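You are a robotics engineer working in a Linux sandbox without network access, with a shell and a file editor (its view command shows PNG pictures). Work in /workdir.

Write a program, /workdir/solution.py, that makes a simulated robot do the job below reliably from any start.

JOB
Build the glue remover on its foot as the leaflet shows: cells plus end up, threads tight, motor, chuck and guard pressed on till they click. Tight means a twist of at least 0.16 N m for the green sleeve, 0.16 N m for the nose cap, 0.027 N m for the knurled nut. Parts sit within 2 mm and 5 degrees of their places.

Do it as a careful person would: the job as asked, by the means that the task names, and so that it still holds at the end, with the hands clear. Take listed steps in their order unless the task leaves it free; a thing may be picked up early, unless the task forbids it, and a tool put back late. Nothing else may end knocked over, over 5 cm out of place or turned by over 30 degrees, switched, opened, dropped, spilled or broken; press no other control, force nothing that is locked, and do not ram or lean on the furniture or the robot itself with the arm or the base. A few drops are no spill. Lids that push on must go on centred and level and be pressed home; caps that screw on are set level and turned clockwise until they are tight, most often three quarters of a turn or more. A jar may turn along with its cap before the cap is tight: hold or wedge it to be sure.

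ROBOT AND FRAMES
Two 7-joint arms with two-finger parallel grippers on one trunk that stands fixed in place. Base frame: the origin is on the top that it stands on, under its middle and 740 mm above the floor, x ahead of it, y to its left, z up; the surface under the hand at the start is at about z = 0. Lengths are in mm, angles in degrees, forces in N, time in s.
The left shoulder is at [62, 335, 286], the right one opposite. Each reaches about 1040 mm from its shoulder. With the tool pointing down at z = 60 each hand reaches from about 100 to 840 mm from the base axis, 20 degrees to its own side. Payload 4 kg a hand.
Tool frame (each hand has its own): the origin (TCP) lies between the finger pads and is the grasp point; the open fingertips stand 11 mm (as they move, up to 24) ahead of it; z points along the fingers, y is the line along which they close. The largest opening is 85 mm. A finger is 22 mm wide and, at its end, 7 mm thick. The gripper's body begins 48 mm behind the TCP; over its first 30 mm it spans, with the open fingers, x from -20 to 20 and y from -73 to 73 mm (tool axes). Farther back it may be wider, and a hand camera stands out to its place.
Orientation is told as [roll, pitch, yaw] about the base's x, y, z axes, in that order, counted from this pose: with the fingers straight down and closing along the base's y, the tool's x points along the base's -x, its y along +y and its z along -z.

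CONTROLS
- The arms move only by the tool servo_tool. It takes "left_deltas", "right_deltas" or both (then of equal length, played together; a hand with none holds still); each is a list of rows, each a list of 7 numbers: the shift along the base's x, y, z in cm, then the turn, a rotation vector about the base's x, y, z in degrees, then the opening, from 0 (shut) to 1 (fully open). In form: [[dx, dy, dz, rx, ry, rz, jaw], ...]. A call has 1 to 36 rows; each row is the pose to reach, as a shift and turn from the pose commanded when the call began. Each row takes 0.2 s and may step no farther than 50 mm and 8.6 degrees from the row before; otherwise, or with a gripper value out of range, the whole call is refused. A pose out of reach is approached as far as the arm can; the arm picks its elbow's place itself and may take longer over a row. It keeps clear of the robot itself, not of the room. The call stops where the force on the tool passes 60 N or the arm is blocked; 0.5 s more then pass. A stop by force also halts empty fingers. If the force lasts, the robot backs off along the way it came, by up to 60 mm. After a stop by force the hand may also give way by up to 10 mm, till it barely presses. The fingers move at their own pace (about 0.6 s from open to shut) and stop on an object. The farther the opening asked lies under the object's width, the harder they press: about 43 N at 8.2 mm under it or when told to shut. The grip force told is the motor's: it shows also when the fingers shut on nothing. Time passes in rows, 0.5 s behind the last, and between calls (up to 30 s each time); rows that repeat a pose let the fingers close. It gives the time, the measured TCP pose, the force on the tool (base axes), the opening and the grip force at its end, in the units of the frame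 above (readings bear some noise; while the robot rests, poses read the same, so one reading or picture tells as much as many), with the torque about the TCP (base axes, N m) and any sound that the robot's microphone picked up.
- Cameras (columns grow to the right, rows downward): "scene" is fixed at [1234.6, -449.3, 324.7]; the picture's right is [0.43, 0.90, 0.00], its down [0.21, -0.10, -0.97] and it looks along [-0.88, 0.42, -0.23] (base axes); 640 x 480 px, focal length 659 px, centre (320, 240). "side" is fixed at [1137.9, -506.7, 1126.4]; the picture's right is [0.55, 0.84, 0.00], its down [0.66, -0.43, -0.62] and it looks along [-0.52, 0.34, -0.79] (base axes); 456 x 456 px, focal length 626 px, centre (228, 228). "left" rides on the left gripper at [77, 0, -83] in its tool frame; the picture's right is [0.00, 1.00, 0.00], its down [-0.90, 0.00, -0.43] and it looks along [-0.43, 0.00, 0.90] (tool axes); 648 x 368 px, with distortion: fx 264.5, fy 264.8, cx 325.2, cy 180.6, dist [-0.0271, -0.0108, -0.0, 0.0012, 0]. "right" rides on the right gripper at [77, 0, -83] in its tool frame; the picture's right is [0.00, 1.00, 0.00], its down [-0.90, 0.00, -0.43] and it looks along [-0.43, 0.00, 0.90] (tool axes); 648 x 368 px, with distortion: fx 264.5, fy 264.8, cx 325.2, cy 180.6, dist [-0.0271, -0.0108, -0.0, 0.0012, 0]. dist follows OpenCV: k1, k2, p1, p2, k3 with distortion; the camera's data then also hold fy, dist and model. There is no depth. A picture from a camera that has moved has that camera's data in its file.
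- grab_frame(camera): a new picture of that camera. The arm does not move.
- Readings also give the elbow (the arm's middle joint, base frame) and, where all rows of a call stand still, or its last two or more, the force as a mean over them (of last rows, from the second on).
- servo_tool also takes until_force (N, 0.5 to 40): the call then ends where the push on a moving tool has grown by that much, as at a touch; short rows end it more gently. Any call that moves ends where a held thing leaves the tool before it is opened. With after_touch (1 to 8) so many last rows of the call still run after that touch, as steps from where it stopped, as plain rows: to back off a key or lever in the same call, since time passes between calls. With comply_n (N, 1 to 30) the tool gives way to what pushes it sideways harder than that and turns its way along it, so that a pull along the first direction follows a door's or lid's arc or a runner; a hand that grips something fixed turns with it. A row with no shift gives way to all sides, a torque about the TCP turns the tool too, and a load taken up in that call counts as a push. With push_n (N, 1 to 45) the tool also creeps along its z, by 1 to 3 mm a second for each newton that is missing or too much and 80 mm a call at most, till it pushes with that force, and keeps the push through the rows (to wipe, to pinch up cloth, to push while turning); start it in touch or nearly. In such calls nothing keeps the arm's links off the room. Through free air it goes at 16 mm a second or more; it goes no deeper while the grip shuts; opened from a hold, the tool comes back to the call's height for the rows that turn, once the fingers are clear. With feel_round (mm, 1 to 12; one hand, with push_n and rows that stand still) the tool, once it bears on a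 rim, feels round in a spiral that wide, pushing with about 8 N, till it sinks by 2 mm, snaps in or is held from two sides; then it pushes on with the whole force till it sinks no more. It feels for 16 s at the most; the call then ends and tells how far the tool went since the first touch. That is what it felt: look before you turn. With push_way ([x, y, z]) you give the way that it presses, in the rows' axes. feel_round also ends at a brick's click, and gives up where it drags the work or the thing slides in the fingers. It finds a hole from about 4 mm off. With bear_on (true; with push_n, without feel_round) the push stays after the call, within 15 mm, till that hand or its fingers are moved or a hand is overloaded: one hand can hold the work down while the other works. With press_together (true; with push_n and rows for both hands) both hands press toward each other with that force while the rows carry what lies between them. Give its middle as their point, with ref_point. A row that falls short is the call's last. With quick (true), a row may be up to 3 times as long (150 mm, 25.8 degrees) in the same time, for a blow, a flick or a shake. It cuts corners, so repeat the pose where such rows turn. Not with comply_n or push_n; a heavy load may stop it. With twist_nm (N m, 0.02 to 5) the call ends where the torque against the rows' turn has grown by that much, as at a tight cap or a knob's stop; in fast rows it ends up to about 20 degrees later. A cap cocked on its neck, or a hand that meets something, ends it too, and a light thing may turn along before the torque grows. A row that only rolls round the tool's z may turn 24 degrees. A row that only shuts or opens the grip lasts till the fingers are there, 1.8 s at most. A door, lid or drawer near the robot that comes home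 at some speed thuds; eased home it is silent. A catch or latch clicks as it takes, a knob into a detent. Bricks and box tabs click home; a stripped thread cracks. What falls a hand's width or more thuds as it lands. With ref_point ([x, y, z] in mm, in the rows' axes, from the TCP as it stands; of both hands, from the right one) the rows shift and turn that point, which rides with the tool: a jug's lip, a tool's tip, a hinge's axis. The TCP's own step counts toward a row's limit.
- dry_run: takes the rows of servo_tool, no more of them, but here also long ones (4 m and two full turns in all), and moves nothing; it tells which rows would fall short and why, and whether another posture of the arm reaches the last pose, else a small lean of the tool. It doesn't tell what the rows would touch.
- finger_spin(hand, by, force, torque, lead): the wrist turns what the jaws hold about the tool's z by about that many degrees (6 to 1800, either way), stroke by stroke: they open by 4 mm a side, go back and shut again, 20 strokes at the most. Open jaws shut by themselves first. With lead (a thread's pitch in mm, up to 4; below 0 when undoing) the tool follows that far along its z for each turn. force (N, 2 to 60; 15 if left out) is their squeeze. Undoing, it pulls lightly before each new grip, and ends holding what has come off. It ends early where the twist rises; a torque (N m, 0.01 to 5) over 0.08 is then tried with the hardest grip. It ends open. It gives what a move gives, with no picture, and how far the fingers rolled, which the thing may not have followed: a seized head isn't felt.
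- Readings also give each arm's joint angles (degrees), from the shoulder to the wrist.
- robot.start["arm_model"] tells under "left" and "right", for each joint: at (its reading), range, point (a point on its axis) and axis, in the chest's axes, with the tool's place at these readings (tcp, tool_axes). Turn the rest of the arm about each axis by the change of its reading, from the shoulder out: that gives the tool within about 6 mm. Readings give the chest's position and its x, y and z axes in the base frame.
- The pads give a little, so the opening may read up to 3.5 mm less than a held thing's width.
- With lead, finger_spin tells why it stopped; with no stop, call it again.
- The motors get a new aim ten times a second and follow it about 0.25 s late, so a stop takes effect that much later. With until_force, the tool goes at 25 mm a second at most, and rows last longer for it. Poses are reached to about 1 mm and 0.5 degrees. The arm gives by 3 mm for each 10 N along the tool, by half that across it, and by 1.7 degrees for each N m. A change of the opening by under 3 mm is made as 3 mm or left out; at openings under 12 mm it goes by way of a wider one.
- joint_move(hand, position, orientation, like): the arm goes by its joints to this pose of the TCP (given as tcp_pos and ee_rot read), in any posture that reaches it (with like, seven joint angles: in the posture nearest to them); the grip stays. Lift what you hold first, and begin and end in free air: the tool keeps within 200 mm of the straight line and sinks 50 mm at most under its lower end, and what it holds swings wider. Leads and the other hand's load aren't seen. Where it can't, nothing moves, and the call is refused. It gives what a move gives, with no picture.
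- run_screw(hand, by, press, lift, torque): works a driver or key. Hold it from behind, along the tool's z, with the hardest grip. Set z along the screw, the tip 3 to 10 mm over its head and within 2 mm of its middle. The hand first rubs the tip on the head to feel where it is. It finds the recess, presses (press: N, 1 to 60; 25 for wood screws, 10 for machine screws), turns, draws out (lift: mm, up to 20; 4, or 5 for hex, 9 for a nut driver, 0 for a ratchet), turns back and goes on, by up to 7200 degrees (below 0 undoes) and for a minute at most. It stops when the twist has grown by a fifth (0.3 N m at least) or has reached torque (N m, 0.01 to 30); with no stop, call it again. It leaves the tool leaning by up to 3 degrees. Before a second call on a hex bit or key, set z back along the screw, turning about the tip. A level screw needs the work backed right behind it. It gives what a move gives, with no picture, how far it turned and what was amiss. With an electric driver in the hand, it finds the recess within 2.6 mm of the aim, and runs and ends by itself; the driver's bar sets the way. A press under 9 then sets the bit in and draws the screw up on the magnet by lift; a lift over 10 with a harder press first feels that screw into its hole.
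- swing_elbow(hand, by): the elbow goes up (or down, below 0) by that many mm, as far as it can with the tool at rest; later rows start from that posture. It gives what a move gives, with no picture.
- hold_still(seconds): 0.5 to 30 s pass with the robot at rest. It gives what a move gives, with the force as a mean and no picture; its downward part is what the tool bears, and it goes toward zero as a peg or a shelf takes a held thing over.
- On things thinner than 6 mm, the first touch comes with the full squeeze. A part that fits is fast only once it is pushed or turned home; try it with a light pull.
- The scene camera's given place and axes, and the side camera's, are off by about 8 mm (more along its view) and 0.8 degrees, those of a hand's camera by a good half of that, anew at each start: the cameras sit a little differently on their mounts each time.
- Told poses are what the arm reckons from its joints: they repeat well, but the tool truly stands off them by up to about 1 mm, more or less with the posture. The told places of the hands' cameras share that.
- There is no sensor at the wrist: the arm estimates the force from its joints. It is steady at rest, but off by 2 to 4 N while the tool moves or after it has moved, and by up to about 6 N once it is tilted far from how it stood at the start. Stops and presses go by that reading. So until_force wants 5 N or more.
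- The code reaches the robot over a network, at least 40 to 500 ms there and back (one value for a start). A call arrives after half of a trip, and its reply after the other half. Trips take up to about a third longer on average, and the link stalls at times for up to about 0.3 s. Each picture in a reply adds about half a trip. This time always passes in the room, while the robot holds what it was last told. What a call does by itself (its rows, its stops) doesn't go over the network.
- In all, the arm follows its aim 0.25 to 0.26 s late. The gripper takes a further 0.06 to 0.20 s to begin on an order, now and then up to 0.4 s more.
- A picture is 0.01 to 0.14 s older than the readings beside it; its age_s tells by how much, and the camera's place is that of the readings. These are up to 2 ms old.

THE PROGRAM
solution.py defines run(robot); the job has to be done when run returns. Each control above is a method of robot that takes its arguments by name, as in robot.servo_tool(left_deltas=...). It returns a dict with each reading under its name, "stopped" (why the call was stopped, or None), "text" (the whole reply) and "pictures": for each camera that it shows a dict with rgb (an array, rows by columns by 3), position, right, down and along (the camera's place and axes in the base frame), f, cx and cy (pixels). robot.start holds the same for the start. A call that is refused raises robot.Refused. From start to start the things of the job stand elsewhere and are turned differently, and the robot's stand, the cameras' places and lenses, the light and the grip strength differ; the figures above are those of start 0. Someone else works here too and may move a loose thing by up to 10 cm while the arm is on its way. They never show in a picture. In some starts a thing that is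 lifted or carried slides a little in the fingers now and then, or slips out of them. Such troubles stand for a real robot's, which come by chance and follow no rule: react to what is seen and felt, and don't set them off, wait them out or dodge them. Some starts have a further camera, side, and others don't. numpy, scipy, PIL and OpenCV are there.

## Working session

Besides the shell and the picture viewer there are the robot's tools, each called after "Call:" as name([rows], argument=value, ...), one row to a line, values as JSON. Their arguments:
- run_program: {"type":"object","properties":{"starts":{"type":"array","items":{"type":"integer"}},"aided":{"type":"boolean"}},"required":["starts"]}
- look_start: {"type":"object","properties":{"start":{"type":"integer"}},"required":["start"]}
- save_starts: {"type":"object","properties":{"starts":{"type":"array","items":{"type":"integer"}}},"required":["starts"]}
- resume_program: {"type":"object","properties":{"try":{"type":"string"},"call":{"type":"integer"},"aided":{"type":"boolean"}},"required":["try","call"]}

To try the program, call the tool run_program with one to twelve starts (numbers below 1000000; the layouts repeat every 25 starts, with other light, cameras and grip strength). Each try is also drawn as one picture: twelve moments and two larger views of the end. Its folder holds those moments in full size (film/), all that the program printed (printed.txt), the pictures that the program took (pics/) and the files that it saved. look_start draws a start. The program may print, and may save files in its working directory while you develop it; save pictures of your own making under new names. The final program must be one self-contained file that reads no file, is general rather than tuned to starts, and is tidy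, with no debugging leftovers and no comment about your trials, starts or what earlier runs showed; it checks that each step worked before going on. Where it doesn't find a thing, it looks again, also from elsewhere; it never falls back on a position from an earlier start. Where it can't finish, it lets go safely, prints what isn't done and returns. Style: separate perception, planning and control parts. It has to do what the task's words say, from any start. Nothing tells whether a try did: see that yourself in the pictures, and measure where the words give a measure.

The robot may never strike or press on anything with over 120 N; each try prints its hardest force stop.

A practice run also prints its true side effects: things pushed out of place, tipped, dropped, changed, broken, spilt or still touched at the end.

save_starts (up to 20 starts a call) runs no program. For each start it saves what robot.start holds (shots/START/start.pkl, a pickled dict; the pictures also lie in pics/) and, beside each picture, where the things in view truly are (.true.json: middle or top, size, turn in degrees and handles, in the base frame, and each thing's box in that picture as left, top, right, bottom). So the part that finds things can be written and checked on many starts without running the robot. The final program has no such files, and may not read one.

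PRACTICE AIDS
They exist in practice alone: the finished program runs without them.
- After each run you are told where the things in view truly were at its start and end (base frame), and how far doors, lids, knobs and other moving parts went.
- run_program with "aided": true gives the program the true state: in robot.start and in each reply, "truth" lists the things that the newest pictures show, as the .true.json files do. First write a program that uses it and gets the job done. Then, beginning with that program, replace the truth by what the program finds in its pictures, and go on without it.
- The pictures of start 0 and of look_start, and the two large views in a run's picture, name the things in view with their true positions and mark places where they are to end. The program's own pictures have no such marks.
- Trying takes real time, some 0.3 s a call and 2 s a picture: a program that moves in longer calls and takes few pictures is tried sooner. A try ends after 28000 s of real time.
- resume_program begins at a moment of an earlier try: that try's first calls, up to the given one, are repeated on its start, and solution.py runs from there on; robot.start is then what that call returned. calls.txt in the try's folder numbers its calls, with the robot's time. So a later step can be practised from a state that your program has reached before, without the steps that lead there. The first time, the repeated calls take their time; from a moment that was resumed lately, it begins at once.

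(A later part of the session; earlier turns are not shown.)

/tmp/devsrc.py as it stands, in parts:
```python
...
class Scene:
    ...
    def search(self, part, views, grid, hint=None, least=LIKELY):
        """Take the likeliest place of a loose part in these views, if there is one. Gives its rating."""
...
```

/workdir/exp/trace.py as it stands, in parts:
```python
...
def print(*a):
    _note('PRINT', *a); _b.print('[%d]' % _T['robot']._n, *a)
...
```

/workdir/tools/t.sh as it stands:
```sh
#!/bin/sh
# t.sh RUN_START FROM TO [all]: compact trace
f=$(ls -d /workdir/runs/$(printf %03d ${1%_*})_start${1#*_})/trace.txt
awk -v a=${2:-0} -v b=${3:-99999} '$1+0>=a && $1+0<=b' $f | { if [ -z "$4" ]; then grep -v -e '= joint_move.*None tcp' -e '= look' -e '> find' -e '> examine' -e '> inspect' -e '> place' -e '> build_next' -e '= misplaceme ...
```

Call:
run_program(starts=[42,43,44,45,46,47,48,49,51,52,53,57], aided=true)

```text
start 42: the program ran to its end; ended at 1863 s after 694 calls; force stops 0; side effects: gs cup on the floor; picture: runs/062_start42/film.png
truly, at the start (base frame, mm): purple cell middle [208.0, 100.0, 18.0], turned -40.0 degrees; purple cell middle [457.0, 114.0, 18.0], turned -133.0 degrees; contact bridge middle [413.0, -9.0, 8.0], turned -137.0 degrees; round board middle [205.0, -120.0, 27.0], turned -84.0 degrees; motor cup middle [36.0, 175.0, 8.0], turned -90.0 degrees; steel rod middle [223.0, -279.0, 28.0], turned -84.0 degrees; silver motor middle [119.0, 85.0, 14.0], turned 72.0 degrees; green sleeve middle [214.0, 212.0, 23.0], turned -173.0 degrees; nose cap middle [349.0, 232.0, 10.0], turned 83.0 degrees; brass chuck middle [299.0, 129.0, 6.0], turned 138.0 degrees; knurled nut middle [312.0, 33.0, 6.0],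 turned 158.0 degrees; rod guard middle [371.0, -362.0, 10.0], turned 121.0 degrees; leaflet middle [611.0, 81.0, 133.0], turned -92.0 degrees; parts block middle [213.0, -195.0, 13.0], turned -84.0 degrees
truly, at the end (base frame, mm): purple cell middle [265.0, -9.0, 36.0], turned -76.0 degrees; purple cell middle [265.0, 10.0, 36.0], turned -126.0 degrees; contact bridge middle [265.0, 0.0, 57.0], turned -90.0 degrees; round board middle [264.0, 0.0, 59.0], turned -91.0 degrees; motor cup middle [486.0, 678.0, -732.0], turned -4.0 degrees; steel rod middle [223.0, -279.0, 28.0], turned -84.0 degrees; silver motor middle [121.0, 84.0, 14.0], turned -18.0 degrees; green sleeve middle [214.0, 212.0, 23.0], turned -173.0 degrees; nose cap middle [349.0, 232.0, 10.0], turned 83.0 degrees; brass chuck middle [299.0, 129.0, 6.0], turned 138.0 degrees; knurled nut middle [394.0, -191.0, 6.0], turned 131.0 degrees; rod guard middle [371.0, -362.0, 10.0], turned 121.0 degrees
[44] Setback: the knurled nut slipped out of the fingers
[74] Setback: the knurled nut slipped out of the fingers
[202] Setback: the round board slipped out of the fingers
[259] Setback: the motor cup slipped out of the fingers
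[318] Setback: the right arm was stopped on its way: stopped (right hand): the held thing left the tool; the commanded pose is now the measured one
[319] While putting a part away: the motor cup slipped out of the fingers
[349] Setback: the motor cup slipped out of the fingers
[418] No picture of one place: the right arm finds no way there
[435] No picture of one place: the right arm finds no way there
[435] Setback: the motor cup is nowhere to be seen
[504] No picture of one place: the right arm finds no way there
[521] No picture of one place: the right arm finds no way there
[521] Setback: the motor cup is nowhere to be seen
[590] No picture of one place: the right arm finds no way there
[607] No picture of one place: the right arm finds no way there
[607] Setback: the motor cup is nowhere to be seen
[676] No picture of one place: the right arm finds no way there
[693] No picture of one place: the right arm finds no way there
[693] Setback: the motor cup is nowhere to be seen
[693] Giving up: too many setbacks
[694] The arm could not be parked: the right arm finds no way there
[694] Not built: motor cup, motor, green sleeve, nose cap, brass chuck, steel rod, knurled nut, rod guard
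clock 1863 calls 694 cpu 444

start 43: the program ran to its end; ended at 1978 s after 719 calls; force stops 0; side effects: none; picture: runs/062_start43/film.png
truly, at the start (base frame, mm): purple cell middle [404.0, 207.0, 18.0], turned 30.0 degrees; purple cell middle [191.0, 342.0, 18.0], turned -94.0 degrees; contact bridge middle [457.0, 340.0, 8.0], turned -178.0 degrees; round board middle [262.0, 38.0, 27.0], turned -92.0 degrees; motor cup middle [284.0, 530.0, 8.0], turned -43.0 degrees; steel rod middle [259.0, -122.0, 28.0], turned -92.0 degrees; silver motor middle [427.0, -27.0, 14.0], turned 85.0 degrees; green sleeve middle [438.0, 103.0, 23.0], turned -114.0 degrees; nose cap middle [183.0, 168.0, 10.0], turned 142.0 degrees; brass chuck middle [215.0, -184.0, 6.0], turned -70.0 degrees; knurled nut middle [201.0, 50.0, 6.0], turned 140.0 degrees; rod guard middle [434.0, -110.0, 10.0], turned 142.0 degrees; leaflet middle [619.0, 252.0, 133.0], turned -92.0 degrees; parts block middle [260.0, -37.0, 13.0], turned -92.0 degrees
truly, at the end (base frame, mm): purple cell middle [315.0, 140.0, 36.0], turned 41.0 degrees; purple cell middle [315.0, 159.0, 36.0], turned 1.0 degrees; contact bridge middle [315.0, 150.0, 57.0], turned -92.0 degrees; round board middle [330.0, 67.0, 2.0], turned 52.0 degrees; motor cup middle [315.0, 150.0, 65.0], turned -93.0 degrees; steel rod middle [315.0, 150.0, 148.0], turned -135.0 degrees; silver motor middle [315.0, 150.0, 94.0], turned -68.0 degrees; green sleeve middle [315.0, 150.0, 61.0], turned 164.0 degrees; nose cap middle [315.0, 150.0, 104.0], turned 109.0 degrees; brass chuck middle [315.0, 150.0, 125.0], turned -23.0 degrees; knurled nut middle [315.0, 150.0, 135.0], turned 92.0 degrees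; rod guard middle [315.0, 150.0, 145.0], turned -151.0 degrees
[43] Setback: the first cell slipped out of the fingers
[201] Setback: the round board slipped out of the fingers
[330] Setback: the green sleeve slipped out of the fingers
[472] Setback: the brass chuck slipped out of the fingers
[719] The glue remover is built.
clock 1978 calls 719 cpu 261

start 44: the program ran to its end; ended at 2544 s after 1036 calls; force stops 0; side effects: none; picture: runs/062_start44/film.png
truly, at the start (base frame, mm): purple cell middle [436.0, -122.0, 18.0], turned -60.0 degrees; purple cell middle [278.0, -17.0, 18.0], turned -2.0 degrees; contact bridge middle [287.0, 205.0, 8.0], turned -151.0 degrees; round board middle [511.0, -235.0, 27.0], turned 31.0 degrees; motor cup middle [363.0, -134.0, 8.0], turned 30.0 degrees; steel rod middle [647.0, -151.0, 28.0], turned 31.0 degrees; silver motor middle [459.0, 34.0, 14.0], turned 78.0 degrees; green sleeve middle [146.0, -54.0, 23.0], turned 54.0 degrees; nose cap middle [414.0, -43.0, 10.0], turned 71.0 degrees; brass chuck middle [473.0, -100.0, 6.0], turned -42.0 degrees; knurled nut middle [711.0, -164.0, 6.0], turned 19.0 degrees; rod guard middle [547.0, 56.0, 10.0], turned -38.0 degrees; leaflet middle [599.0, 283.0, 133.0], turned 10.0 degrees; parts block middle [575.0, -196.0, 13.0], turned 31.0 degrees
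truly, at the end (base frame, mm): purple cell middle [510.0, -35.0, 36.0], turned -9.0 degrees; purple cell middle [490.0, -35.0, 36.0], turned -105.0 degrees; contact bridge middle [500.0, -34.0, 57.0], turned 180.0 degrees; round board middle [500.0, -34.0, 59.0], turned 0.0 degrees; motor cup middle [42.0, -278.0, 19.0], turned -163.0 degrees; steel rod middle [648.0, -152.0, 28.0], turned 31.0 degrees; silver motor middle [408.0, 47.0, 14.0], turned 81.0 degrees; green sleeve middle [146.0, -54.0, 23.0], turned 54.0 degrees; nose cap middle [243.0, 113.0, 10.0], turned 103.0 degrees; brass chuck middle [471.0, -180.0, 6.0], turned 58.0 degrees; knurled nut middle [711.0, -164.0, 6.0], turned 19.0 degrees; rod guard middle [547.0, 56.0, 10.0], turned -38.0 degrees
[46] Setback: the motor slipped out of the fingers
[72] Setback: the nose cap slipped out of the fingers
[91] Setback: the brass chuck is no longer where it was
[118] Setback: the first cell slipped out of the fingers
[183] Setback: the second cell slipped out of the fingers
[340] Setback: the second cell doesn't go in
[345] While putting a part away: the hand was stopped on its way down: stopped in row 11 (right hand): the force on the tool changed by as much as was asked; the commanded pose now lies on the row's line, as far along as the tool got
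[375] Setback: the second cell slipped out of the fingers
[551] Setback: the round board slipped out of the fingers
[640] Setback: the motor cup slipped out of the fingers
[665] Setback: the right arm was stopped on its way: stopped (right hand): the held thing left the tool; the commanded pose is now the measured one
[666] While putting a part away: the motor cup slipped out of the fingers
[686] Setback: there is no way to take hold of the motor cup
[703] Setback: there is no way to take hold of the motor cup
[720] Setback: there is no way to take hold of the motor cup
[737] Setback: there is no way to take hold of the motor cup
[852] Setback: the motor cup is nowhere to be seen
[938] Setback: the motor cup is nowhere to be seen
[1033] Setback: the motor cup is nowhere to be seen
[1033] Giving up: too many setbacks
[1036] Not built: motor cup, motor, green sleeve, nose cap, brass chuck, steel rod, knurled nut, rod guard
clock 2544 calls 1036 cpu 1238

start 45: the program ran to its end; ended at 2887 s after 1021 calls; force stops 0; side effects: none; picture: runs/062_start45/film.png
truly, at the start (base frame, mm): purple cell middle [625.0, -233.0, 18.0], turned -119.0 degrees; purple cell middle [497.0, 75.0, 18.0], turned 35.0 degrees; contact bridge middle [446.0, -137.0, 8.0], turned -67.0 degrees; round board middle [590.0, -67.0, 27.0], turned -1.0 degrees; motor cup middle [291.0, -7.0, 8.0], turned 15.0 degrees; steel rod middle [750.0, -69.0, 28.0], turned -1.0 degrees; silver motor middle [550.0, -186.0, 14.0], turned -110.0 degrees; green sleeve middle [236.0, 110.0, 23.0], turned 71.0 degrees; nose cap middle [331.0, 61.0, 10.0], turned -87.0 degrees; brass chuck middle [809.0, 80.0, 6.0], turned -5.0 degrees; knurled nut middle [537.0, 50.0, 6.0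], turned -90.0 degrees; rod guard middle [846.0, 88.0, 10.0], turned -35.0 degrees; leaflet middle [440.0, 305.0, 133.0], turned 5.0 degrees; parts block middle [665.0, -68.0, 13.0], turned -1.0 degrees
truly, at the end (base frame, mm): purple cell middle [490.0, -35.0, 36.0], turned -22.0 degrees; purple cell middle [509.0, -35.0, 36.0], turned -164.0 degrees; contact bridge middle [500.0, -35.0, 57.0], turned 180.0 degrees; round board middle [500.0, -35.0, 59.0], turned -180.0 degrees; motor cup middle [500.0, -35.0, 66.0], turned -2.0 degrees; silver motor middle [500.0, -35.0, 95.0], turned -99.0 degrees; green sleeve middle [500.0, -35.0, 61.0], turned -180.0 degrees; nose cap middle [500.0, -35.0, 104.0], turned -112.0 degrees; brass chuck middle [500.0, -35.0, 126.0], turned -143.0 degrees; knurled nut middle [500.0, -35.0, 136.0], turned -126.0 degrees; rod guard middle [500.0, -35.0, 145.0], turned 30.0 degrees
[44] Setback: the first cell slipped out of the fingers
[118] Setback: the first cell slipped out of the fingers
[178] Setback: the second cell slipped out of the fingers
[289] Setback: the contact bridge slipped out of the fingers
[351] Setback: the round board slipped out of the fingers
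[773] Setback: the brass chuck slipped out of the fingers
[957] Setback: the rod guard slipped out of the fingers
[1021] The glue remover is built.
clock 2887 calls 1021 cpu 432

start 46: the program ran to its end; ended at 2288 s after 948 calls; force stops 0; side effects: none; picture: runs/062_start46/film.png
truly, at the start (base frame, mm): purple cell middle [267.0, -34.0, 18.0], turned -112.0 degrees; purple cell middle [97.0, 103.0, 18.0], turned 122.0 degrees; contact bridge middle [369.0, -187.0, 8.0], turned -147.0 degrees; round board middle [501.0, -110.0, 27.0], turned 5.0 degrees; motor cup middle [197.0, -151.0, 8.0], turned 177.0 degrees; steel rod middle [660.0, -96.0, 28.0], turned 5.0 degrees; silver motor middle [324.0, 0.0, 14.0], turned 92.0 degrees; green sleeve middle [235.0, 102.0, 23.0], turned 43.0 degrees; nose cap middle [597.0, -16.0, 10.0], turned -5.0 degrees; brass chuck middle [665.0, -3.0, 6.0], turned -26.0 degrees; knurled nut middle [477.0, 30.0, 6.0], turned -12.0 degrees; rod guard middle [708.0, -202.0, 10.0], turned -139.0 degrees; leaflet middle [418.0, 321.0, 133.0], turned -2.0 degrees; parts block middle [576.0, -104.0, 13.0], turned 5.0 degrees
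truly, at the end (base frame, mm): purple cell middle [390.0, -35.0, 36.0], turned -176.0 degrees; purple cell middle [410.0, -35.0, 36.0], turned -160.0 degrees; contact bridge middle [400.0, -35.0, 57.0], turned 180.0 degrees; round board middle [400.0, -35.0, 59.0], turned 1.0 degrees; motor cup middle [400.0, -35.0, 66.0], turned 1.0 degrees; silver motor middle [400.0, -35.0, 95.0], turned -28.0 degrees; green sleeve middle [400.0, -35.0, 61.0], turned 121.0 degrees; nose cap middle [400.0, -35.0, 104.0], turned -2.0 degrees; brass chuck middle [400.0, -35.0, 126.0], turned -58.0 degrees; knurled nut middle [400.0, -35.0, 136.0], turned -129.0 degrees; rod guard middle [400.0, -35.0, 145.0], turned -61.0 degrees
[65] Setback: the first cell slipped out of the fingers
[132] Setback: the first cell slipped out of the fingers
[189] Setback: the second cell slipped out of the fingers
[292] Setback: the contact bridge slipped out of the fingers
[381] Setback: the round board slipped out of the fingers
[596] Setback: the nose cap slipped out of the fingers
[669] Setback: the right arm was stopped on its way: stopped (right hand): the held thing left the tool; the commanded pose is now the measured one
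[670] While putting a part away: the brass chuck slipped out of the fingers
[791] Setback: the knurled nut slipped out of the fingers
[880] Setback: the rod guard slipped out of the fingers
[948] The glue remover is built.
clock 2288 calls 948 cpu 331

start 47: the program ran to its end; ended at 2256 s after 928 calls; force stops 0; side effects: none; picture: runs/062_start47/film.png
truly, at the start (base frame, mm): purple cell middle [687.0, 77.0, 18.0], turned 6.0 degrees; purple cell middle [940.0, -154.0, 18.0], turned 6.0 degrees; contact bridge middle [728.0, 183.0, 8.0], turned 133.0 degrees; round board middle [491.0, 76.0, 27.0], turned -159.0 degrees; motor cup middle [800.0, -69.0, 8.0], turned -121.0 degrees; steel rod middle [343.0, 17.0, 28.0], turned -159.0 degrees; silver motor middle [408.0, -70.0, 14.0], turned 60.0 degrees; green sleeve middle [631.0, 154.0, 23.0], turned -93.0 degrees; nose cap middle [343.0, 205.0, 10.0], turned -44.0 degrees; brass chuck middle [724.0, -70.0, 6.0], turned -170.0 degrees; knurled nut middle [453.0, 148.0, 6.0], turned -24.0 degrees; rod guard middle [627.0, -61.0, 10.0], turned 23.0 degrees; leaflet middle [570.0, -302.0, 133.0], turned -175.0 degrees; parts block middle [422.0, 49.0, 13.0], turned -159.0 degrees
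truly, at the end (base frame, mm): purple cell middle [590.0, 35.0, 36.0], turned -27.0 degrees; purple cell middle [610.0, 35.0, 36.0], turned 47.0 degrees; contact bridge middle [600.0, 35.0, 57.0], turned -179.0 degrees; round board middle [600.0, 35.0, 59.0], turned -178.0 degrees; motor cup middle [600.0, 35.0, 66.0], turned 2.0 degrees; silver motor middle [600.0, 35.0, 95.0], turned -125.0 degrees; green sleeve middle [600.0, 35.0, 61.0], turned 92.0 degrees; nose cap middle [600.0, 35.0, 104.0], turned -104.0 degrees; brass chuck middle [600.0, 35.0, 126.0], turned -19.0 degrees; knurled nut middle [600.0, 35.0, 136.0], turned -133.0 degrees; rod guard middle [600.0, 35.0, 145.0], turned 0.0 degrees
[93] Setback: the second cell slipped out of the fingers
[120] Setback: the second cell slipped out of the fingers
[222] Setback: the round board slipped out of the fingers
[284] Setback: the motor cup slipped out of the fingers
[366] Setback: the motor cup slipped out of the fingers
[425] Setback: the motor slipped out of the fingers
[452] Setback: the motor slipped out of the fingers
[660] Setback: the brass chuck slipped out of the fingers
[771] Setback: the knurled nut is no longer where it was
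[795] Setback: the knurled nut slipped out of the fingers
[928] The glue remover is built.
clock 2256 calls 928 cpu 299

start 48: the program ran to its end; ended at 1940 s after 753 calls; force stops 0; side effects: none; picture: runs/062_start48/film.png
truly, at the start (base frame, mm): purple cell middle [343.0, -39.0, 18.0], turned -89.0 degrees; purple cell middle [285.0, -97.0, 18.0], turned 155.0 degrees; contact bridge middle [434.0, -237.0, 8.0], turned -172.0 degrees; round board middle [610.0, -129.0, 27.0], turned 9.0 degrees; motor cup middle [415.0, -82.0, 8.0], turned 168.0 degrees; steel rod middle [767.0, -103.0, 28.0], turned 9.0 degrees; silver motor middle [521.0, -184.0, 14.0], turned -99.0 degrees; green sleeve middle [242.0, 102.0, 23.0], turned -35.0 degrees; nose cap middle [604.0, 79.0, 10.0], turned 52.0 degrees; brass chuck middle [754.0, -4.0, 6.0], turned 172.0 degrees; knurled nut middle [567.0, 8.0, 6.0], turned 135.0 degrees; rod guard middle [659.0, -29.0, 10.0], turned -56.0 degrees; leaflet middle [407.0, 275.0, 133.0], turned -3.0 degrees; parts block middle [684.0, -117.0, 13.0], turned 9.0 degrees
truly, at the end (base frame, mm): purple cell middle [510.0, -35.0, 36.0], turned -79.0 degrees; purple cell middle [490.0, -35.0, 36.0], turned 132.0 degrees; contact bridge middle [500.0, -35.0, 57.0], turned -179.0 degrees; round board middle [501.0, -34.0, 59.0], turned 1.0 degrees; motor cup middle [500.0, -35.0, 66.0], turned -178.0 degrees; silver motor middle [500.0, -35.0, 95.0], turned -92.0 degrees; green sleeve middle [500.0, -35.0, 61.0], turned -177.0 degrees; nose cap middle [500.0, -35.0, 104.0], turned 46.0 degrees; brass chuck middle [500.0, -35.0, 126.0], turned 137.0 degrees; knurled nut middle [500.0, -35.0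, 136.0], turned 134.0 degrees; rod guard middle [500.0, -35.0, 145.0], turned 60.0 degrees
[43] Setback: the knurled nut slipped out of the fingers
[227] Setback: the round board slipped out of the fingers
[379] Setback: the green sleeve slipped out of the fingers
[482] Setback: the brass chuck slipped out of the fingers
[559] Setback: the steel rod slipped out of the fingers
[753] The glue remover is built.
clock 1939 calls 753 cpu 258

start 49: the program ran to its end; ended at 2616 s after 1077 calls; force stops 0; side effects: none; picture: runs/062_start49/film.png
truly, at the start (base frame, mm): purple cell middle [270.0, 244.0, 18.0], turned 96.0 degrees; purple cell middle [475.0, 361.0, 18.0], turned -138.0 degrees; contact bridge middle [443.0, 135.0, 8.0], turned -76.0 degrees; round board middle [252.0, 16.0, 27.0], turned -92.0 degrees; motor cup middle [455.0, 530.0, 8.0], turned 21.0 degrees; steel rod middle [246.0, -144.0, 28.0], turned -92.0 degrees; silver motor middle [207.0, 100.0, 14.0], turned 116.0 degrees; green sleeve middle [249.0, 354.0, 23.0], turned -132.0 degrees; nose cap middle [411.0, 251.0, 10.0], turned 170.0 degrees; brass chuck middle [233.0, -204.0, 6.0], turned -146.0 degrees; knurled nut middle [267.0, 94.0, 6.0], turned -160.0 degrees; rod guard middle [397.0, -190.0, 10.0], turned 139.0 degrees; leaflet middle [613.0, 234.0, 133.0], turned -88.0 degrees; parts block middle [248.0, -59.0, 13.0], turned -92.0 degrees
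truly, at the end (base frame, mm): purple cell middle [315.0, 140.0, 36.0], turned 111.0 degrees; purple cell middle [315.0, 160.0, 36.0], turned -26.0 degrees; contact bridge middle [315.0, 150.0, 57.0], turned -89.0 degrees; round board middle [315.0, 150.0, 59.0], turned -88.0 degrees; motor cup middle [315.0, 150.0, 66.0], turned -88.0 degrees; steel rod middle [315.0, 150.0, 149.0], turned -64.0 degrees; silver motor middle [315.0, 150.0, 95.0], turned -99.0 degrees; green sleeve middle [315.0, 150.0, 61.0], turned -69.0 degrees; nose cap middle [315.0, 150.0, 104.0], turned 173.0 degrees; brass chuck middle [315.0, 150.0, 126.0], turned 117.0 degrees; knurled nut middle [315.0, 150.0, 136.0], turned 148.0 degrees; rod guard middle [315.0, 150.0, 145.0], turned -151.0 degrees
[57] Setback: the first cell is no longer where it was
[77] Setback: the first cell slipped out of the fingers
[141] Setback: the first cell slipped out of the fingers
[227] Setback: the second cell slipped out of the fingers
[303] Setback: the contact bridge slipped out of the fingers
[449] Setback: the motor has slid in the fingers and has to be taken anew
[545] Setback: the green sleeve slipped out of the fingers
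[644] Setback: the nose cap slipped out of the fingers
[715] Setback: the brass chuck slipped out of the fingers
[825] Setback: the steel rod slipped out of the fingers
[879] Setback: the knurled nut slipped out of the fingers
[1015] Setback: the rod guard slipped out of the fingers
[1077] The glue remover is built.
clock 2616 calls 1077 cpu 345

start 51: the program ran to its end; ended at 2492 s after 916 calls; force stops 0; side effects: none; picture: runs/062_start51/film.png
truly, at the start (base frame, mm): purple cell middle [383.0, 14.0, 18.0], turned 110.0 degrees; purple cell middle [272.0, -119.0, 18.0], turned 180.0 degrees; contact bridge middle [271.0, 97.0, 8.0], turned 97.0 degrees; round board middle [618.0, -25.0, 27.0], turned -4.0 degrees; motor cup middle [164.0, -41.0, 8.0], turned 1.0 degrees; steel rod middle [778.0, -34.0, 28.0], turned -4.0 degrees; silver motor middle [311.0, -15.0, 14.0], turned 174.0 degrees; green sleeve middle [515.0, -157.0, 23.0], turned 111.0 degrees; nose cap middle [629.0, 101.0, 10.0], turned -157.0 degrees; brass chuck middle [731.0, -122.0, 6.0], turned 68.0 degrees; knurled nut middle [620.0, -127.0, 6.0], turned -35.0 degrees; rod guard middle [682.0, -148.0, 10.0], turned 167.0 degrees; leaflet middle [603.0, 275.0, 133.0], turned 6.0 degrees; parts block middle [693.0, -30.0, 13.0], turned -4.0 degrees
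truly, at the end (base frame, mm): purple cell middle [510.0, -35.0, 36.0], turned 74.0 degrees; purple cell middle [491.0, -35.0, 36.0], turned -95.0 degrees; contact bridge middle [500.0, -35.0, 57.0], turned 1.0 degrees; round board middle [500.0, -34.0, 59.0], turned 2.0 degrees; motor cup middle [500.0, -35.0, 66.0], turned 3.0 degrees; silver motor middle [500.0, -35.0, 95.0], turned -36.0 degrees; green sleeve middle [500.0, -35.0, 61.0], turned -66.0 degrees; nose cap middle [500.0, -35.0, 104.0], turned -135.0 degrees; brass chuck middle [500.0, -35.0, 126.0], turned -87.0 degrees; knurled nut middle [500.0, -35.0, 136.0], turned -38.0 degrees; rod guard middle [500.0, -35.0, 145.0], turned -150.0 degrees
[43] Setback: the first cell slipped out of the fingers
[139] Setback: the second cell slipped out of the fingers
[370] Setback: the motor cup slipped out of the fingers
[428] Setback: the motor slipped out of the fingers
[516] Setback: the green sleeve slipped out of the fingers
[575] Setback: the green sleeve slipped out of the fingers
[916] The glue remover is built.
clock 2492 calls 916 cpu 310

start 52: the program ran to its end; ended at 2286 s after 886 calls; force stops 0; side effects: gs sleeve on the floor; picture: runs/062_start52/film.png
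truly, at the start (base frame, mm): purple cell middle [402.0, -129.0, 18.0], turned 99.0 degrees; purple cell middle [165.0, -38.0, 18.0], turned -143.0 degrees; contact bridge middle [468.0, 75.0, 8.0], turned 134.0 degrees; round board middle [644.0, -23.0, 27.0], turned -5.0 degrees; motor cup middle [175.0, 101.0, 8.0], turned 144.0 degrees; steel rod middle [803.0, -36.0, 28.0], turned -5.0 degrees; silver motor middle [591.0, 95.0, 14.0], turned -25.0 degrees; green sleeve middle [337.0, -33.0, 23.0], turned -11.0 degrees; nose cap middle [587.0, -256.0, 10.0], turned -84.0 degrees; brass chuck middle [540.0, -165.0, 6.0], turned -144.0 degrees; knurled nut middle [798.0, -147.0, 6.0], turned 139.0 degrees; rod guard middle [551.0, 17.0, 10.0], turned 82.0 degrees; leaflet middle [604.0, 247.0, 133.0], turned 1.0 degrees; parts block middle [719.0, -29.0, 13.0], turned -5.0 degrees
truly, at the end (base frame, mm): purple cell middle [510.0, -35.0, 36.0], turned 139.0 degrees; purple cell middle [491.0, -35.0, 36.0], turned 71.0 degrees; contact bridge middle [501.0, -35.0, 57.0], turned 180.0 degrees; round board middle [458.0, 23.0, 2.0], turned 133.0 degrees; motor cup middle [501.0, -34.0, 65.0], turned 0.0 degrees; steel rod middle [804.0, -36.0, 28.0], turned -5.0 degrees; silver motor middle [501.0, -34.0, 93.0], turned -113.0 degrees; green sleeve middle [671.0, -379.0, -717.0], turned 87.0 degrees; nose cap middle [585.0, -255.0, 10.0], turned -85.0 degrees; brass chuck middle [540.0, -165.0, 6.0], turned -144.0 degrees; knurled nut middle [798.0, -147.0, 6.0], turned 139.0 degrees; rod guard middle [384.0, -284.0, 10.0], turned 63.0 degrees
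[66] Setback: the first cell slipped out of the fingers
[184] Setback: the contact bridge slipped out of the fingers
[210] Setback: the contact bridge slipped out of the fingers
[279] Setback: the round board slipped out of the fingers
[333] Setback: the round board slipped out of the fingers
[389] Setback: the motor slipped out of the fingers
[474] Setback: the green sleeve slipped out of the fingers
[580] Setback: the green sleeve is nowhere to be seen
[655] Setback: the green sleeve is nowhere to be seen
[731] Setback: the green sleeve is nowhere to be seen
[806] Setback: the green sleeve is nowhere to be seen
[881] Setback: the green sleeve is nowhere to be seen
[881] Giving up: too many setbacks
[886] Not built: green sleeve, nose cap, brass chuck, steel rod, knurled nut, rod guard
clock 2286 calls 886 cpu 341

start 53: the program ran to its end; ended at 1943 s after 745 calls; force stops 0; side effects: none; picture: runs/062_start53/film.png
truly, at the start (base frame, mm): purple cell middle [660.0, -120.0, 18.0], turned 106.0 degrees; purple cell middle [704.0, -54.0, 18.0], turned -143.0 degrees; contact bridge middle [772.0, -176.0, 8.0], turned -32.0 degrees; round board middle [506.0, 92.0, 27.0], turned 180.0 degrees; motor cup middle [788.0, -23.0, 8.0], turned 80.0 degrees; steel rod middle [346.0, 92.0, 28.0], turned 180.0 degrees; silver motor middle [600.0, -68.0, 14.0], turned -144.0 degrees; green sleeve middle [709.0, 291.0, 23.0], turned -121.0 degrees; nose cap middle [705.0, 111.0, 10.0], turned 105.0 degrees; brass chuck middle [334.0, 23.0, 6.0], turned 160.0 degrees; knurled nut middle [423.0, 68.0, 22.0], turned -169.0 degrees; rod guard middle [508.0, 9.0, 10.0], turned -73.0 degrees; leaflet middle [483.0, -269.0, 133.0], turned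 174.0 degrees; parts block middle [431.0, 92.0, 13.0], turned 180.0 degrees
truly, at the end (base frame, mm): purple cell middle [590.0, 35.0, 36.0], turned 130.0 degrees; purple cell middle [610.0, 35.0, 36.0], turned -149.0 degrees; contact bridge middle [600.0, 35.0, 57.0], turned 1.0 degrees; round board middle [600.0, 35.0, 59.0], turned -179.0 degrees; motor cup middle [600.0, 35.0, 66.0], turned 3.0 degrees; silver motor middle [600.0, 35.0, 95.0], turned 78.0 degrees; green sleeve middle [600.0, 35.0, 61.0], turned 147.0 degrees; nose cap middle [600.0, 35.0, 104.0], turned 74.0 degrees; brass chuck middle [600.0, 35.0, 126.0], turned 81.0 degrees; knurled nut middle [600.0, 35.0, 136.0], turned -178.0 degrees; rod guard middle [600.0, 35.0, 145.0], turned -112.0 degrees
[176] Setback: the motor cup slipped out of the fingers
[250] Setback: the motor slipped out of the fingers
[398] Setback: the nose cap slipped out of the fingers
[567] Setback: the knurled nut slipped out of the fingers
[666] Setback: the rod guard slipped out of the fingers
[745] The glue remover is built.
clock 1943 calls 745 cpu 223

start 57: the program ran to its end; ended at 1979 s after 774 calls; force stops 0; side effects: none; picture: runs/062_start57/film.png
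truly, at the start (base frame, mm): purple cell middle [410.0, -62.0, 18.0], turned 116.0 degrees; purple cell middle [456.0, 177.0, 18.0], turned 45.0 degrees; contact bridge middle [257.0, 26.0, 8.0], turned 144.0 degrees; round board middle [221.0, -57.0, 27.0], turned -87.0 degrees; motor cup middle [394.0, 338.0, 8.0], turned 23.0 degrees; steel rod middle [229.0, -216.0, 28.0], turned -87.0 degrees; silver motor middle [321.0, 153.0, 14.0], turned -14.0 degrees; green sleeve middle [258.0, 235.0, 23.0], turned -83.0 degrees; nose cap middle [304.0, -279.0, 10.0], turned -175.0 degrees; brass chuck middle [190.0, -232.0, 6.0], turned 77.0 degrees; knurled nut middle [381.0, -252.0, 6.0], turned -179.0 degrees; rod guard middle [365.0, 43.0, 10.0], turned -177.0 degrees; leaflet middle [620.0, 147.0, 133.0], turned -85.0 degrees; parts block middle [224.0, -132.0, 13.0], turned -87.0 degrees
truly, at the end (base frame, mm): purple cell middle [315.0, 40.0, 36.0], turned 4.0 degrees; purple cell middle [315.0, 59.0, 36.0], turned 61.0 degrees; contact bridge middle [315.0, 50.0, 57.0], turned 91.0 degrees; round board middle [315.0, 50.0, 59.0], turned -87.0 degrees; motor cup middle [315.0, 50.0, 66.0], turned 93.0 degrees; silver motor middle [315.0, 50.0, 95.0], turned 118.0 degrees; green sleeve middle [315.0, 50.0, 61.0], turned -31.0 degrees; nose cap middle [315.0, 50.0, 104.0], turned -95.0 degrees; brass chuck middle [315.0, 50.0, 126.0], turned 36.0 degrees; knurled nut middle [315.0, 50.0, 136.0], turned 158.0 degrees; rod guard middle [315.0, 50.0, 145.0], turned -48.0 degrees
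[47] Setback: the rod guard slipped out of the fingers
[103] Setback: the second cell slipped out of the fingers
[204] Setback: the round board slipped out of the fingers
[429] Setback: the nose cap slipped out of the fingers
[531] Setback: the brass chuck slipped out of the fingers
[774] The glue remover is built.
clock 1979 calls 774 cpu 264
```

```bash
cd /workdir; W=200 tools/t.sh 62_43 196 245 | grep -v -e '= play' -e '= spin' | head -40; echo; W=200 tools/t.sh 62_52 275 365 | grep -v -e '= play' -e '= spin' | head -60
```

```text
 196 524 = fit_gripped(round board,(261.5,37.8,25.3)/ax[-0.011,0.006,1.0]/y-91.8,[4]) -> (-0.6,-0.3,20.2)/ax[0.004,0.001,-1.0]/y135.0 
 198 528 < take held (-0.6,-0.3,20.2)/ax[0.004,0.001,-1.0]/y135.0 planned (0.0,0.0,20.4)/ax[0.0,0.0,-1.0]/y135.0 
 199 530 CHAOS round board route (44.2,-20.4,113.9)/ax[-0.008,0.002,1.0]/y-0.5
 201 533 PRINT Setback: the round board slipped out of the fingers
 201 533 > recover()
 201 533 ===== round board
 201 533 > review()
 201 533 > verify(round board)
 201 533 > sits(round board,57,1.60)
 206 545 = measure(round board,[2],[57.0,59.5,62.0]) -> (0.29,(314.8,150.4,56.8)/ax[-0.019,-0.009,1.0]/y-89.4) 
 206 545 < inspect -> True (-0.3,0.4,56.4)/ax[0.009,-0.019,1.0]/y0.8 [1.8s]
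 206 545 < sits -> True [1.8s]
 206 545 < verify -> True [1.8s]
 206 545 ===== motor cup
 210 561 > calibrate(left)
 212 566 = fit_foot_freely((314.4,150.1,0.3)/up/y-90.2,[4]) -> (0.62,(314.9,150.0,-2.4)/ax[0.009,0.001,1.0]/y-90.1) [1.6s]
 214 572 = fit_foot_freely((314.4,150.1,0.3)/up/y-90.2,[4]) -> (0.56,(316.6,148.9,-0.4)/ax[-0.006,0.01,1.0]/y-90.1) [1.7s]
 217 579 = fit_foot_freely((314.4,150.1,0.3)/up/y-90.2,[4]) -> (0.60,(313.2,148.8,-1.7)/ax[-0.003,-0.001,1.0]/y-90.4) [1.5s]
 221 588 = fit_foot_freely((314.4,150.1,0.3)/up/y-90.2,[4]) -> (0.58,(315.2,150.1,0.1)/ax[0.005,0.006,1.0]/y-90.2) [1.7s]
 224 596 = fit_foot_freely((314.4,150.1,0.3)/up/y-90.2,[4]) -> (0.55,(315.1,149.8,-0.0)/ax[-0.003,0.006,1.0]/y-89.8) [1.7s]
 227 602 = fit_foot_freely((314.4,150.1,0.3)/up/y-90.2,[4]) -> (0.60,(313.1,148.5,-2.0)/ax[-0.005,-0.001,1.0]/y-90.2) [1.9s]
 227 602 < calibrate -> True mount (-0.7,0.6,1.7) [-0.14,0.13,-0.11] foot (315.1,150.0,0.3)/up/y-89.9 [12.8s]
 229 608 = search(motor cup,[2],(284.3,530.0,0.3)/up/y-44.5,0.33) -> 0.69 (283.4,529.9,0.3)/up/y-42.9 
 229 608 = identify(motor cup,[2],(283.4,529.9,0.3)/up/y-42.9) -> (0.69,(283.4,529.9,0.3)/up/y-43.0,0.12) [1.5s]
 229 608 < examine -> True (283.4,529.9,0.3)/up/y-43.0 [16.1s]
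 229 608 = plan_toward_seat(motor cup,[2],0.60,True) True [6.3s]
 229 608 > take(motor cup,Carry(3.24 left w38.8 open[52.8,52.8] grasp(0.0,0.0,24.7)/ax[0.0,0.0,-1.0]/y135.0 goal(315.5,150.0,58.9)/up/y-89.6 above[-42,22,0,131,0,27,-50] over[35,19,0,127,0,34,-80]))
 236 628 = fit_gripped(motor cup,(283.7,529.9,0.3)/up/y-43.0,[0]) -> (-0.4,0.1,24.5)/ax[0.003,-0.0,-1.0]/y134.4 
 238 632 < take held (-0.4,0.1,24.5)/ax[0.003,-0.0,-1.0]/y134.4 planned (0.0,0.0,24.7)/ax[0.0,0.0,-1.0]/y135.0 
 238 632 > insert()
 241 637 = fit_held(motor cup,(-0.4,0.1,24.5)/ax[0.003,-0.0,-1.0]/y134.4) -> (-0.4,0.1,24.5)/ax[0.003,-0.0,-1.0]/y134.4 
 242 640 > _feel_in((315.9,150.7,58.4)/up/y-89.6)

 277 719 CHAOS round board route (-74.0,-113.3,76.7)/ax[-0.545,0.833,0.097]/y-133.9
 279 723 PRINT Setback: the round board slipped out of the fingers
 279 723 > recover()
 279 723 ===== round board
 279 723 > review()
 279 723 > verify(contact bridge)
 279 723 > sits(contact bridge,49,1.60)
 286 736 = measure(contact bridge,[2],[49.0,51.5]) -> (0.66,(500.5,-33.6,49.3)/ax[-0.0,-0.006,1.0]/y0.2) 
 286 736 < inspect -> True (0.3,0.6,49.0)/ax[-0.0,-0.006,1.0]/y0.0 [1.5s]
 286 736 < sits -> True [1.5s]
 286 736 < verify -> True [1.5s]
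 286 736 < examine -> False None 
 288 746 = search(round board,[1]) -> 0.62 (444.6,-198.1,0.3)/up/y-18.8 
 293 757 = search(round board,[2],(444.6,-198.1,0.3)/up/y-18.8,0.33) -> 0.44 (444.1,-198.1,0.3)/up/y-18.6 
 293 757 = identify(round board,[2],(444.1,-198.1,0.3)/up/y-18.6) -> (0.80,(444.3,-198.2,4.5)/ax[0.0,0.0,-1.0]/y161.7,0.37) [2.2s]
 293 757 < examine -> True (444.3,-198.2,4.5)/ax[0.0,0.0,-1.0]/y161.7 [4.7s]
 293 757 = plan_toward_seat(round board,[2],0.60,False) False [1.8s]
 293 757 > take(round board,Carry(3.99 right w39.0 open[53.0,53.0] grasp(5.9,10.2,-17.6)/ax[-0.415,-0.718,0.559]/y-120.0 goal(309.1,94.7,19.5)/ax[-0.696,0.696,0.174]/y-129.3 above[64,57,23,93,27,69,-1
 303 784 = fit_gripped(round board,(443.9,-197.6,5.3)/ax[0.005,0.001,-1.0]/y161.7,[1]) -> (-7.0,0.2,19.0)/ax[-0.83,0.0,0.558]/y108.4 
 305 788 < take held (-7.0,0.2,19.0)/ax[-0.83,0.0,0.558]/y108.4 planned (-8.0,-0.0,19.6)/ax[-0.829,-0.0,0.559]/y107.9 
 305 788 > set_down((309.1,94.7,19.5)/ax[-0.696,0.696,0.174]/y-129.3,[32.66,47.58,1.34,97.93,-52.32,60.45,-39.05],53.00)
 308 795 = fit_held(round board,(-7.0,0.2,19.0)/ax[-0.83,0.0,0.558]/y108.4) -> (-7.0,0.2,19.0)/ax[-0.83,0.0,0.558]/y108.4 
 320 820 = search(round board,[2],(309.2,94.5,19.5)/ax[-0.696,0.696,0.174]/y-129.3,0.33) -> 0.66 (319.1,83.5,0.3)/up/y72.5 
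 320 820 = identify(round board,[2],(319.1,83.5,0.3)/up/y72.5) -> (0.66,(319.1,83.5,0.3)/up/y-107.5,0.27) [1.8s]
 320 820 < examine -> True (319.1,83.5,0.3)/up/y-107.5 [3.7s]
 320 820 = plan_toward_seat(round board,[2],0.60,False) True 
 320 820 > take(round board,Carry(1.56 right w24.0 open[38.0,38.0] grasp(0.0,0.0,25.5)/ax[0.0,0.0,-1.0]/y-90.0 goal(500.5,-33.7,60.8)/up/y-179.8 above[58,39,0,96,0,46,105] over[34,37,0,81,0,62,56]))
 328 842 = fit_gripped(round board,(318.6,84.2,-0.7)/ax[-0.001,-0.003,1.0]/y-107.5,[0]) -> (-0.7,0.1,26.1)/ax[0.002,0.0,-1.0]/y-90.0 
 330 846 < take held (-0.7,0.1,26.1)/ax[0.002,0.0,-1.0]/y-90.0 planned (0.0,0.0,25.5)/ax[0.0,0.0,-1.0]/y-90.0 
 331 849 CHAOS round board route (-40.1,40.0,117.4)/ax[-0.002,-0.0,1.0]/y-161.2
 333 852 PRINT Setback: the round board slipped out of the fingers
 333 852 > recover()
 333 852 ===== round board
 333 852 > review()
 333 852 > verify(round board)
 333 852 > sits(round board,57,1.60)
 338 863 = measure(round board,[2],[57.0,59.5,62.0]) -> (0.30,(500.6,-33.8,56.5)/ax[-0.002,-0.029,1.0]/y1.4) 
 338 863 < inspect -> True (0.4,0.4,56.2)/ax[-0.002,-0.029,1.0]/y1.2 [1.5s]
 338 863 < sits -> True [1.5s]
 338 863 < verify -> True [1.5s]
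 338 863 ===== motor cup
 345 879 = search(motor cup,[2],(175.1,101.9,0.3)/up/y-35.5,0.33) -> 0.69 (175.4,101.7,0.3)/up/y-35.4 
 345 879 = identify(motor cup,[2],(175.4,101.7,0.3)/up/y-35.4) -> (0.69,(175.4,101.7,0.3)/up/y-35.4,0.09) 
 345 879 < examine -> True (175.4,101.7,0.3)/up/y-35.4 [3.0s]
 345 879 = plan_toward_seat(motor cup,[2],0.60,True) True 
 345 879 > take(motor cup,Carry(1.78 right w38.8 open[52.8,52.8] grasp(0.0,0.0,24.7)/ax[0.0,0.0,-1.0]/y-105.0 goal(500.5,-33.7,58.9)/up/y-179.8 above[75,35,0,104,0,41,145] over[34,41,0,85,0,55,41]))
 352 894 = fit_gripped(motor cup,(175.1,101.6,0.3)/up/y-35.4,[0]) -> (0.3,0.2,25.2)/ax[0.002,0.0,-1.0]/y-104.4 
 354 898 < take held (0.3,0.2,25.2)/ax[0.002,0.0,-1.0]/y-104.4 planned (0.0,0.0,24.7)/ax[0.0,0.0,-1.0]/y-105.0 
 354 898 > insert()
 359 909 = fit_held(motor cup,(0.3,0.2,25.2)/ax[0.002,0.0,-1.0]/y-104.4) -> (0.3,0.2,25.2)/ax[0.002,0.0,-1.0]/y-104.4 
 360 912 > _feel_in((500.8,-33.4,58.4)/up/y-179.8)
 363 919 < _feel_in -> True 
 365 924 > sits(motor cup,58.60,1.60)
```

```bash
cd /workdir && grep -n "^def \|^class " src/30_vision.py src/35_search.py; sed -n '/^def colour_score/,/^def mark_contrast/p' src/3*.py | head -90; python3 - <<'EOF'
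import glob,re,collections
import numpy as np
D=collections.defaultdict(list)
for f in glob.glob('runs/05[039]_start*/trace.txt')+glob.glob('runs/055_start*/trace.txt')+glob.glob('runs/06[12]_start*/trace.txt'):
    for l in open(f):
        m=re.search(r'= measure\(([a-z ]+), \[(\d)\].* -> \(([-\d.]+),',l)
        if m: D[m.group(1)].append(float(m.group(3)))
for k,v in D.items(): print('%-15s'%k,len(v),np.sort(v)[:14],np.median(v))
EOF
```

```text
src/30_vision.py:5:def fingertip(width):
src/30_vision.py:10:def finger_boxes(width):
src/30_vision.py:18:def tints_of(rgb):
src/30_vision.py:24:def mat_tint(rgb):
src/30_vision.py:37:def told_pose(picture):
src/30_vision.py:42:def match_frames(pairs):
src/30_vision.py:52:class View:
src/30_vision.py:178:def sample(image, pixels):
src/30_vision.py:183:def unhidden(view, points, others):
src/30_vision.py:190:def outline_in(view, shape, pose, others=()):
src/30_vision.py:201:def edge_support(view, pixels, normals, blur=0.0):
src/30_vision.py:207:def edge_score(views, shape, pose, others=()):
src/30_vision.py:218:def colour_score(views, shape, pose, others=()):
src/30_vision.py:231:def bare_share(views, points, others=()):
src/30_vision.py:241:def surround_score(views, shape, pose, others=()):
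src/30_vision.py:260:def agreement(views, shape, pose, shifts, others, blur):
src/30_vision.py:278:def seek(views, shape, pose, span, turns=(0,), others=(), axes=np.eye(3), steps=13):
src/30_vision.py:290:def seek_freely(views, shape, middle, span, others, count=10):
src/30_vision.py:303:def nearest_edges(view, pixels, normals, reach):
src/30_vision.py:321:def refine(views, shape, pose, freedom, axes=np.eye(3), others=(), reaches=(4, 3, 2, 2, 1.5, 1.5)):
src/35_search.py:8:def plan_grid(frame, low, high):
src/35_search.py:14:def plan_evidence(views, masks, colours, points):
src/35_search.py:25:def footprint(points):
src/35_search.py:38:def patches(layers, grid, yaws, count):
src/35_search.py:52:def best_views(views, shape, pose, others=(), count=3):
src/35_search.py:60:def rating(views, shape, pose, others=()):
src/35_search.py:65:def settle(views, shape, pose, freedom, others=()):
src/35_search.py:72:def search_foot(view, grid):
src/35_search.py:82:def fit_foot_freely(view, expected, others):
src/35_search.py:93:def facing_mat(views, foot):
src/35_search.py:102:def search_leaflet(views, foot):
src/35_search.py:120:def screw_pixels(view, foot, others):
src/35_search.py:135:def solve_mount(sightings, foot):
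src/35_search.py:153:def mark_contrast(views, shape, pose, others):
src/35_search.py:165:def turned_to_marks(views, shape, pose, others=(), turns=range(-90, 90, 6), trusted=0):
src/35_search.py:179:def fit_resting(views, part, pose, others=(), span=0.0, wobble=0.0):
src/35_search.py:191:def fit_leaning(views, part, pose, others):
src/35_search.py:201:def streak_score(views, pose, low, high, others):
src/35_search.py:212:def loose_rating(views, shape, pose, others):
src/35_search.py:221:def plus_end_lead(views, pose, others=()):
src/35_search.py:235:def level_axes(tool):
src/35_search.py:241:def fit_gripped(view, part, pose, others):
src/35_search.py:252:def fit_held(view, part, held):
def colour_score(views, shape, pose, others=()):
    got = total = 0.0
    for view in views:
        points, colours, weights = shape.skin(pose.local(view.camera.p))
        points = pose(points)
        weights = weights * unhidden(view, points, others) * view.scale(points)
        for colour in set(colours[weights > 0]) - {COLOURS.index("any")}:
            own = colours == colour
            got += weights[own] @ sample(view.likeness(COLOURS[colour]), view.project(points[own])[None])[0]
            total += weights[own].sum()
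    return got / (total + 1e-6)


def bare_share(views, points, others=()):
    """The share of these points at which the pictures show the ground."""
    got, total = 0.0, 1e-6
    for view in views:
        seen = unhidden(view, points, others)
        got += sample(view.bareness(), view.project(points)[None])[0] @ seen
        total += seen.sum()
    return got / total


def surround_score(views, shape, pose, others=()):
    """The share of bare ground just outside a thing's silhouette."""
    got, total = 4.0, 5.0
    others = [thing for thing in others if thing[0] not in (BLOCK, PEDESTAL)]
    for view in views:
        pixels = view.project(pose(shape.points))
        hull = cv2.convexHull(pixels.astype(np.float32))[:, 0]
        edges = np.roll(hull, -1, 0) - hull
        lengths = np.r_[0, np.cumsum(norm(edges))]
        ticks = np.linspace(0, lengths[-1], 48, endpoint=False)
        k = np.searchsorted(lengths, ticks, "right") - 1
        ring = hull[k] + unit(edges[k]) * (ticks - lengths[k])[:, None] \
            + unit(edges[k]) @ [[0, -1], [1, 0]] * (2.5 + 1.5 * view.scale(pose.p))
        seen = unhidden(view, view.at_height(ring, 1.0), others)
        got += sample(view.bareness(), ring[None])[0] @ seen
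        total += seen.sum()
    return got / total


def agreement(views, shape, pose, shifts, others, blur):
    """For each shift of a pose, how well edges and colours agree with the pictures."""
    score = np.zeros(len(shifts))
    for view in views:
        middle = pose(shape.middle)
        moves = (view.project(middle + shifts) - view.project(middle)).astype(np.float32)
        points, pixels, normals, weights = outline_in(view, shape, pose, others)
        if len(points):
            score += (0.5 + blur) * weights @ edge_support(view, pixels[:, None] + moves, normals, blur) / weights.sum()
        points, colours, weights = shape.skin(pose.local(view.camera.p))
        weights = weights * unhidden(view, pose(points), others)
        for colour in set(colours[weights > 0]) - {COLOURS.index("any")}:
            own = np.flatnonzero(colours == colour)[::3]
            moved = view.project(pose(points[own]))[:, None] + moves
            score += weights[own] @ sample(view.likeness(COLOURS[colour]), moved) * 3 / weights.sum()
    return score


def seek(views, shape, pose, span, turns=(0,), others=(), axes=np.eye(3), steps=13):
    """Slide a pose along the first two axes, and turn it about the third, to where edges and colours agree."""
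    ticks = np.linspace(-span, span, steps)
    shifts = np.array(list(itertools.product(ticks, ticks, [0]))) @ axes.T
    options = []
    for angle in turns:
        turned = pose.turned(turn(axes[:, 2] * angle), pose(shape.middle))
        score = agreement(views, shape, turned, shifts, others, 1.5) - 0.01 * norm(shifts) / span
        options.append((score.max(), turned.shifted(shifts[score.argmax()])))
    return max(options, key=lambda option: option[0])[1]


def seek_freely(views, shape, middle, span, others, count=10):
    """The likeliest poses of a thing at any slope whose middle is within span of this point."""
    shifts = np.array(list(itertools.product(np.linspace(-span, span, 9), repeat=3)))
    options = []
    for slope in np.linspace(0, 180, 10):
        for yaw in np.linspace(0, 360, int(np.sin(np.radians(slope)) * 15) + 1, endpoint=False):
            R = turn(Z * yaw) @ turn(Y * slope)
            pose = Pose(middle - R @ shape.middle, R)
            score = agreement(views, shape, pose, shifts, others, 2.5) - 9 * (pose(shape.points)[:, 2].min() + shifts[:, 2] < -4)
            options.append((score.max(), pose.shifted(shifts[score.argmax()])))
    return [pose for _, pose in sorted(options, key=lambda option: -option[0])[:count]]


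def nearest_edges(view, pixels, normals, reach):
    """For each pixel, the offset along its normal of the likeliest edge, and that edge's strength."""
    step = 0.5
    offsets = np.arange(-reach - 1, reach + 1.01, step)
    tangents = normals @ [[0, 1], [-1, 0]]
first cell      107 [0.05 0.06 0.06 0.06 0.06 0.07 0.07 0.08 0.08 0.08 0.08 0.09 0.58 0.58] 0.64
second cell     107 [0.03 0.04 0.05 0.05 0.05 0.06 0.06 0.06 0.06 0.06 0.06 0.06 0.06 0.06] 0.61
contact bridge  98 [0.04 0.04 0.04 0.09 0.09 0.1  0.11 0.11 0.12 0.32 0.61 0.62 0.62 0.63] 0.65
round board     99 [0.06 0.07 0.08 0.13 0.18 0.19 0.25 0.29 0.3  0.57 0.58 0.59 0.59 0.59] 0.65
motor cup       109 [0.   0.   0.   0.45 0.45 0.53 0.6  0.6  0.61 0.61 0.62 0.62 0.62 0.62] 0.66
motor           179 [0.14 0.14 0.15 0.29 0.36 0.39 0.39 0.41 0.42 0.42 0.42 0.42 0.42 0.42] 0.48
green sleeve    135 [0.31 0.5  0.51 0.51 0.51 0.52 0.52 0.52 0.52 0.52 0.53 0.53 0.53 0.53] 0.58
nose cap        137 [0.57 0.58 0.59 0.59 0.6  0.6  0.6  0.6  0.6  0.6  0.6  0.6  0.6  0.6 ] 0.63
brass chuck     150 [0.   0.   0.   0.   0.   0.   0.   0.   0.01 0.01 0.01 0.02 0.03 0.03] 0.56
steel rod       101 [0.   0.   0.   0.   0.01 0.01 0.02 0.02 0.03 0.36 0.37 0.38 0.39 0.41] 0.56
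knurled nut     178 [0.   0.   0.   0.01 0.01 0.01 0.01 0.01 0.02 0.02 0.03 0.03 0.03 0.03] 0.48
rod guard       129 [0.05 0.05 0.05 0.67 0.73 0.73 0.74 0.74 0.74 0.75 0.75 0.75 0.75 0.75] 0.78
```

```bash
cd /workdir && python3 - <<'EOF'
import glob,re,collections
import numpy as np
for f in sorted(glob.glob('runs/0[456]*_start*/trace.txt')):
    L=open(f).read().split('\n')
    for i,l in enumerate(L):
        m=re.search(r'= measure\(([a-z ]+), \[(\d)\].* -> \(([-\d.]+),',l)
        if not m: continue
        p,s=m.group(1),float(m.group(3))
        hi={'motor':.36,'knurled nut':.36,'steel rod':.3,'brass chuck':.4}.get(p,.5)
        lo=.08 if p=='steel rod' else .2
        if lo<=s<hi:
            nxt=[x for x in L[i+1:i+4] if '< sits' in x or '< stack' in x]
            print(f[5:-10],l.split()[0],p,m.group(2),s,re.sub(' +',' ',nxt[0])[10:40] if nxt else '')
EOF
sed -n '/^def rating/,/^def settle/p' src/35_search.py
```

```text
050_start108 264 motor 2 0.29  sits -> False 
053_start119 252 motor cup 2 0.45  sits -> False [1.5s]
053_start119 256 motor cup 2 0.45  sits -> False [1.9s]
059_start144 214 round board 2 0.25  sits -> False [1.7s]
059_start144 262 contact bridge 2 0.32  sits -> False [1.5s]
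062_start43 206 round board 2 0.29  sits -> True [1.8s]
062_start51 523 green sleeve 2 0.31 < sits -> True [2.6s]
062_start52 338 round board 2 0.3  sits -> True [1.5s]
def rating(views, shape, pose, others=()):
    """How well the pictures agree with a thing at this pose, from 0 to 1."""
    return max(edge_score(views, shape, pose, others), 0.0) * colour_score(views, shape, pose, others) ** 0.5


def settle(views, shape, pose, freedom, others=()):
```

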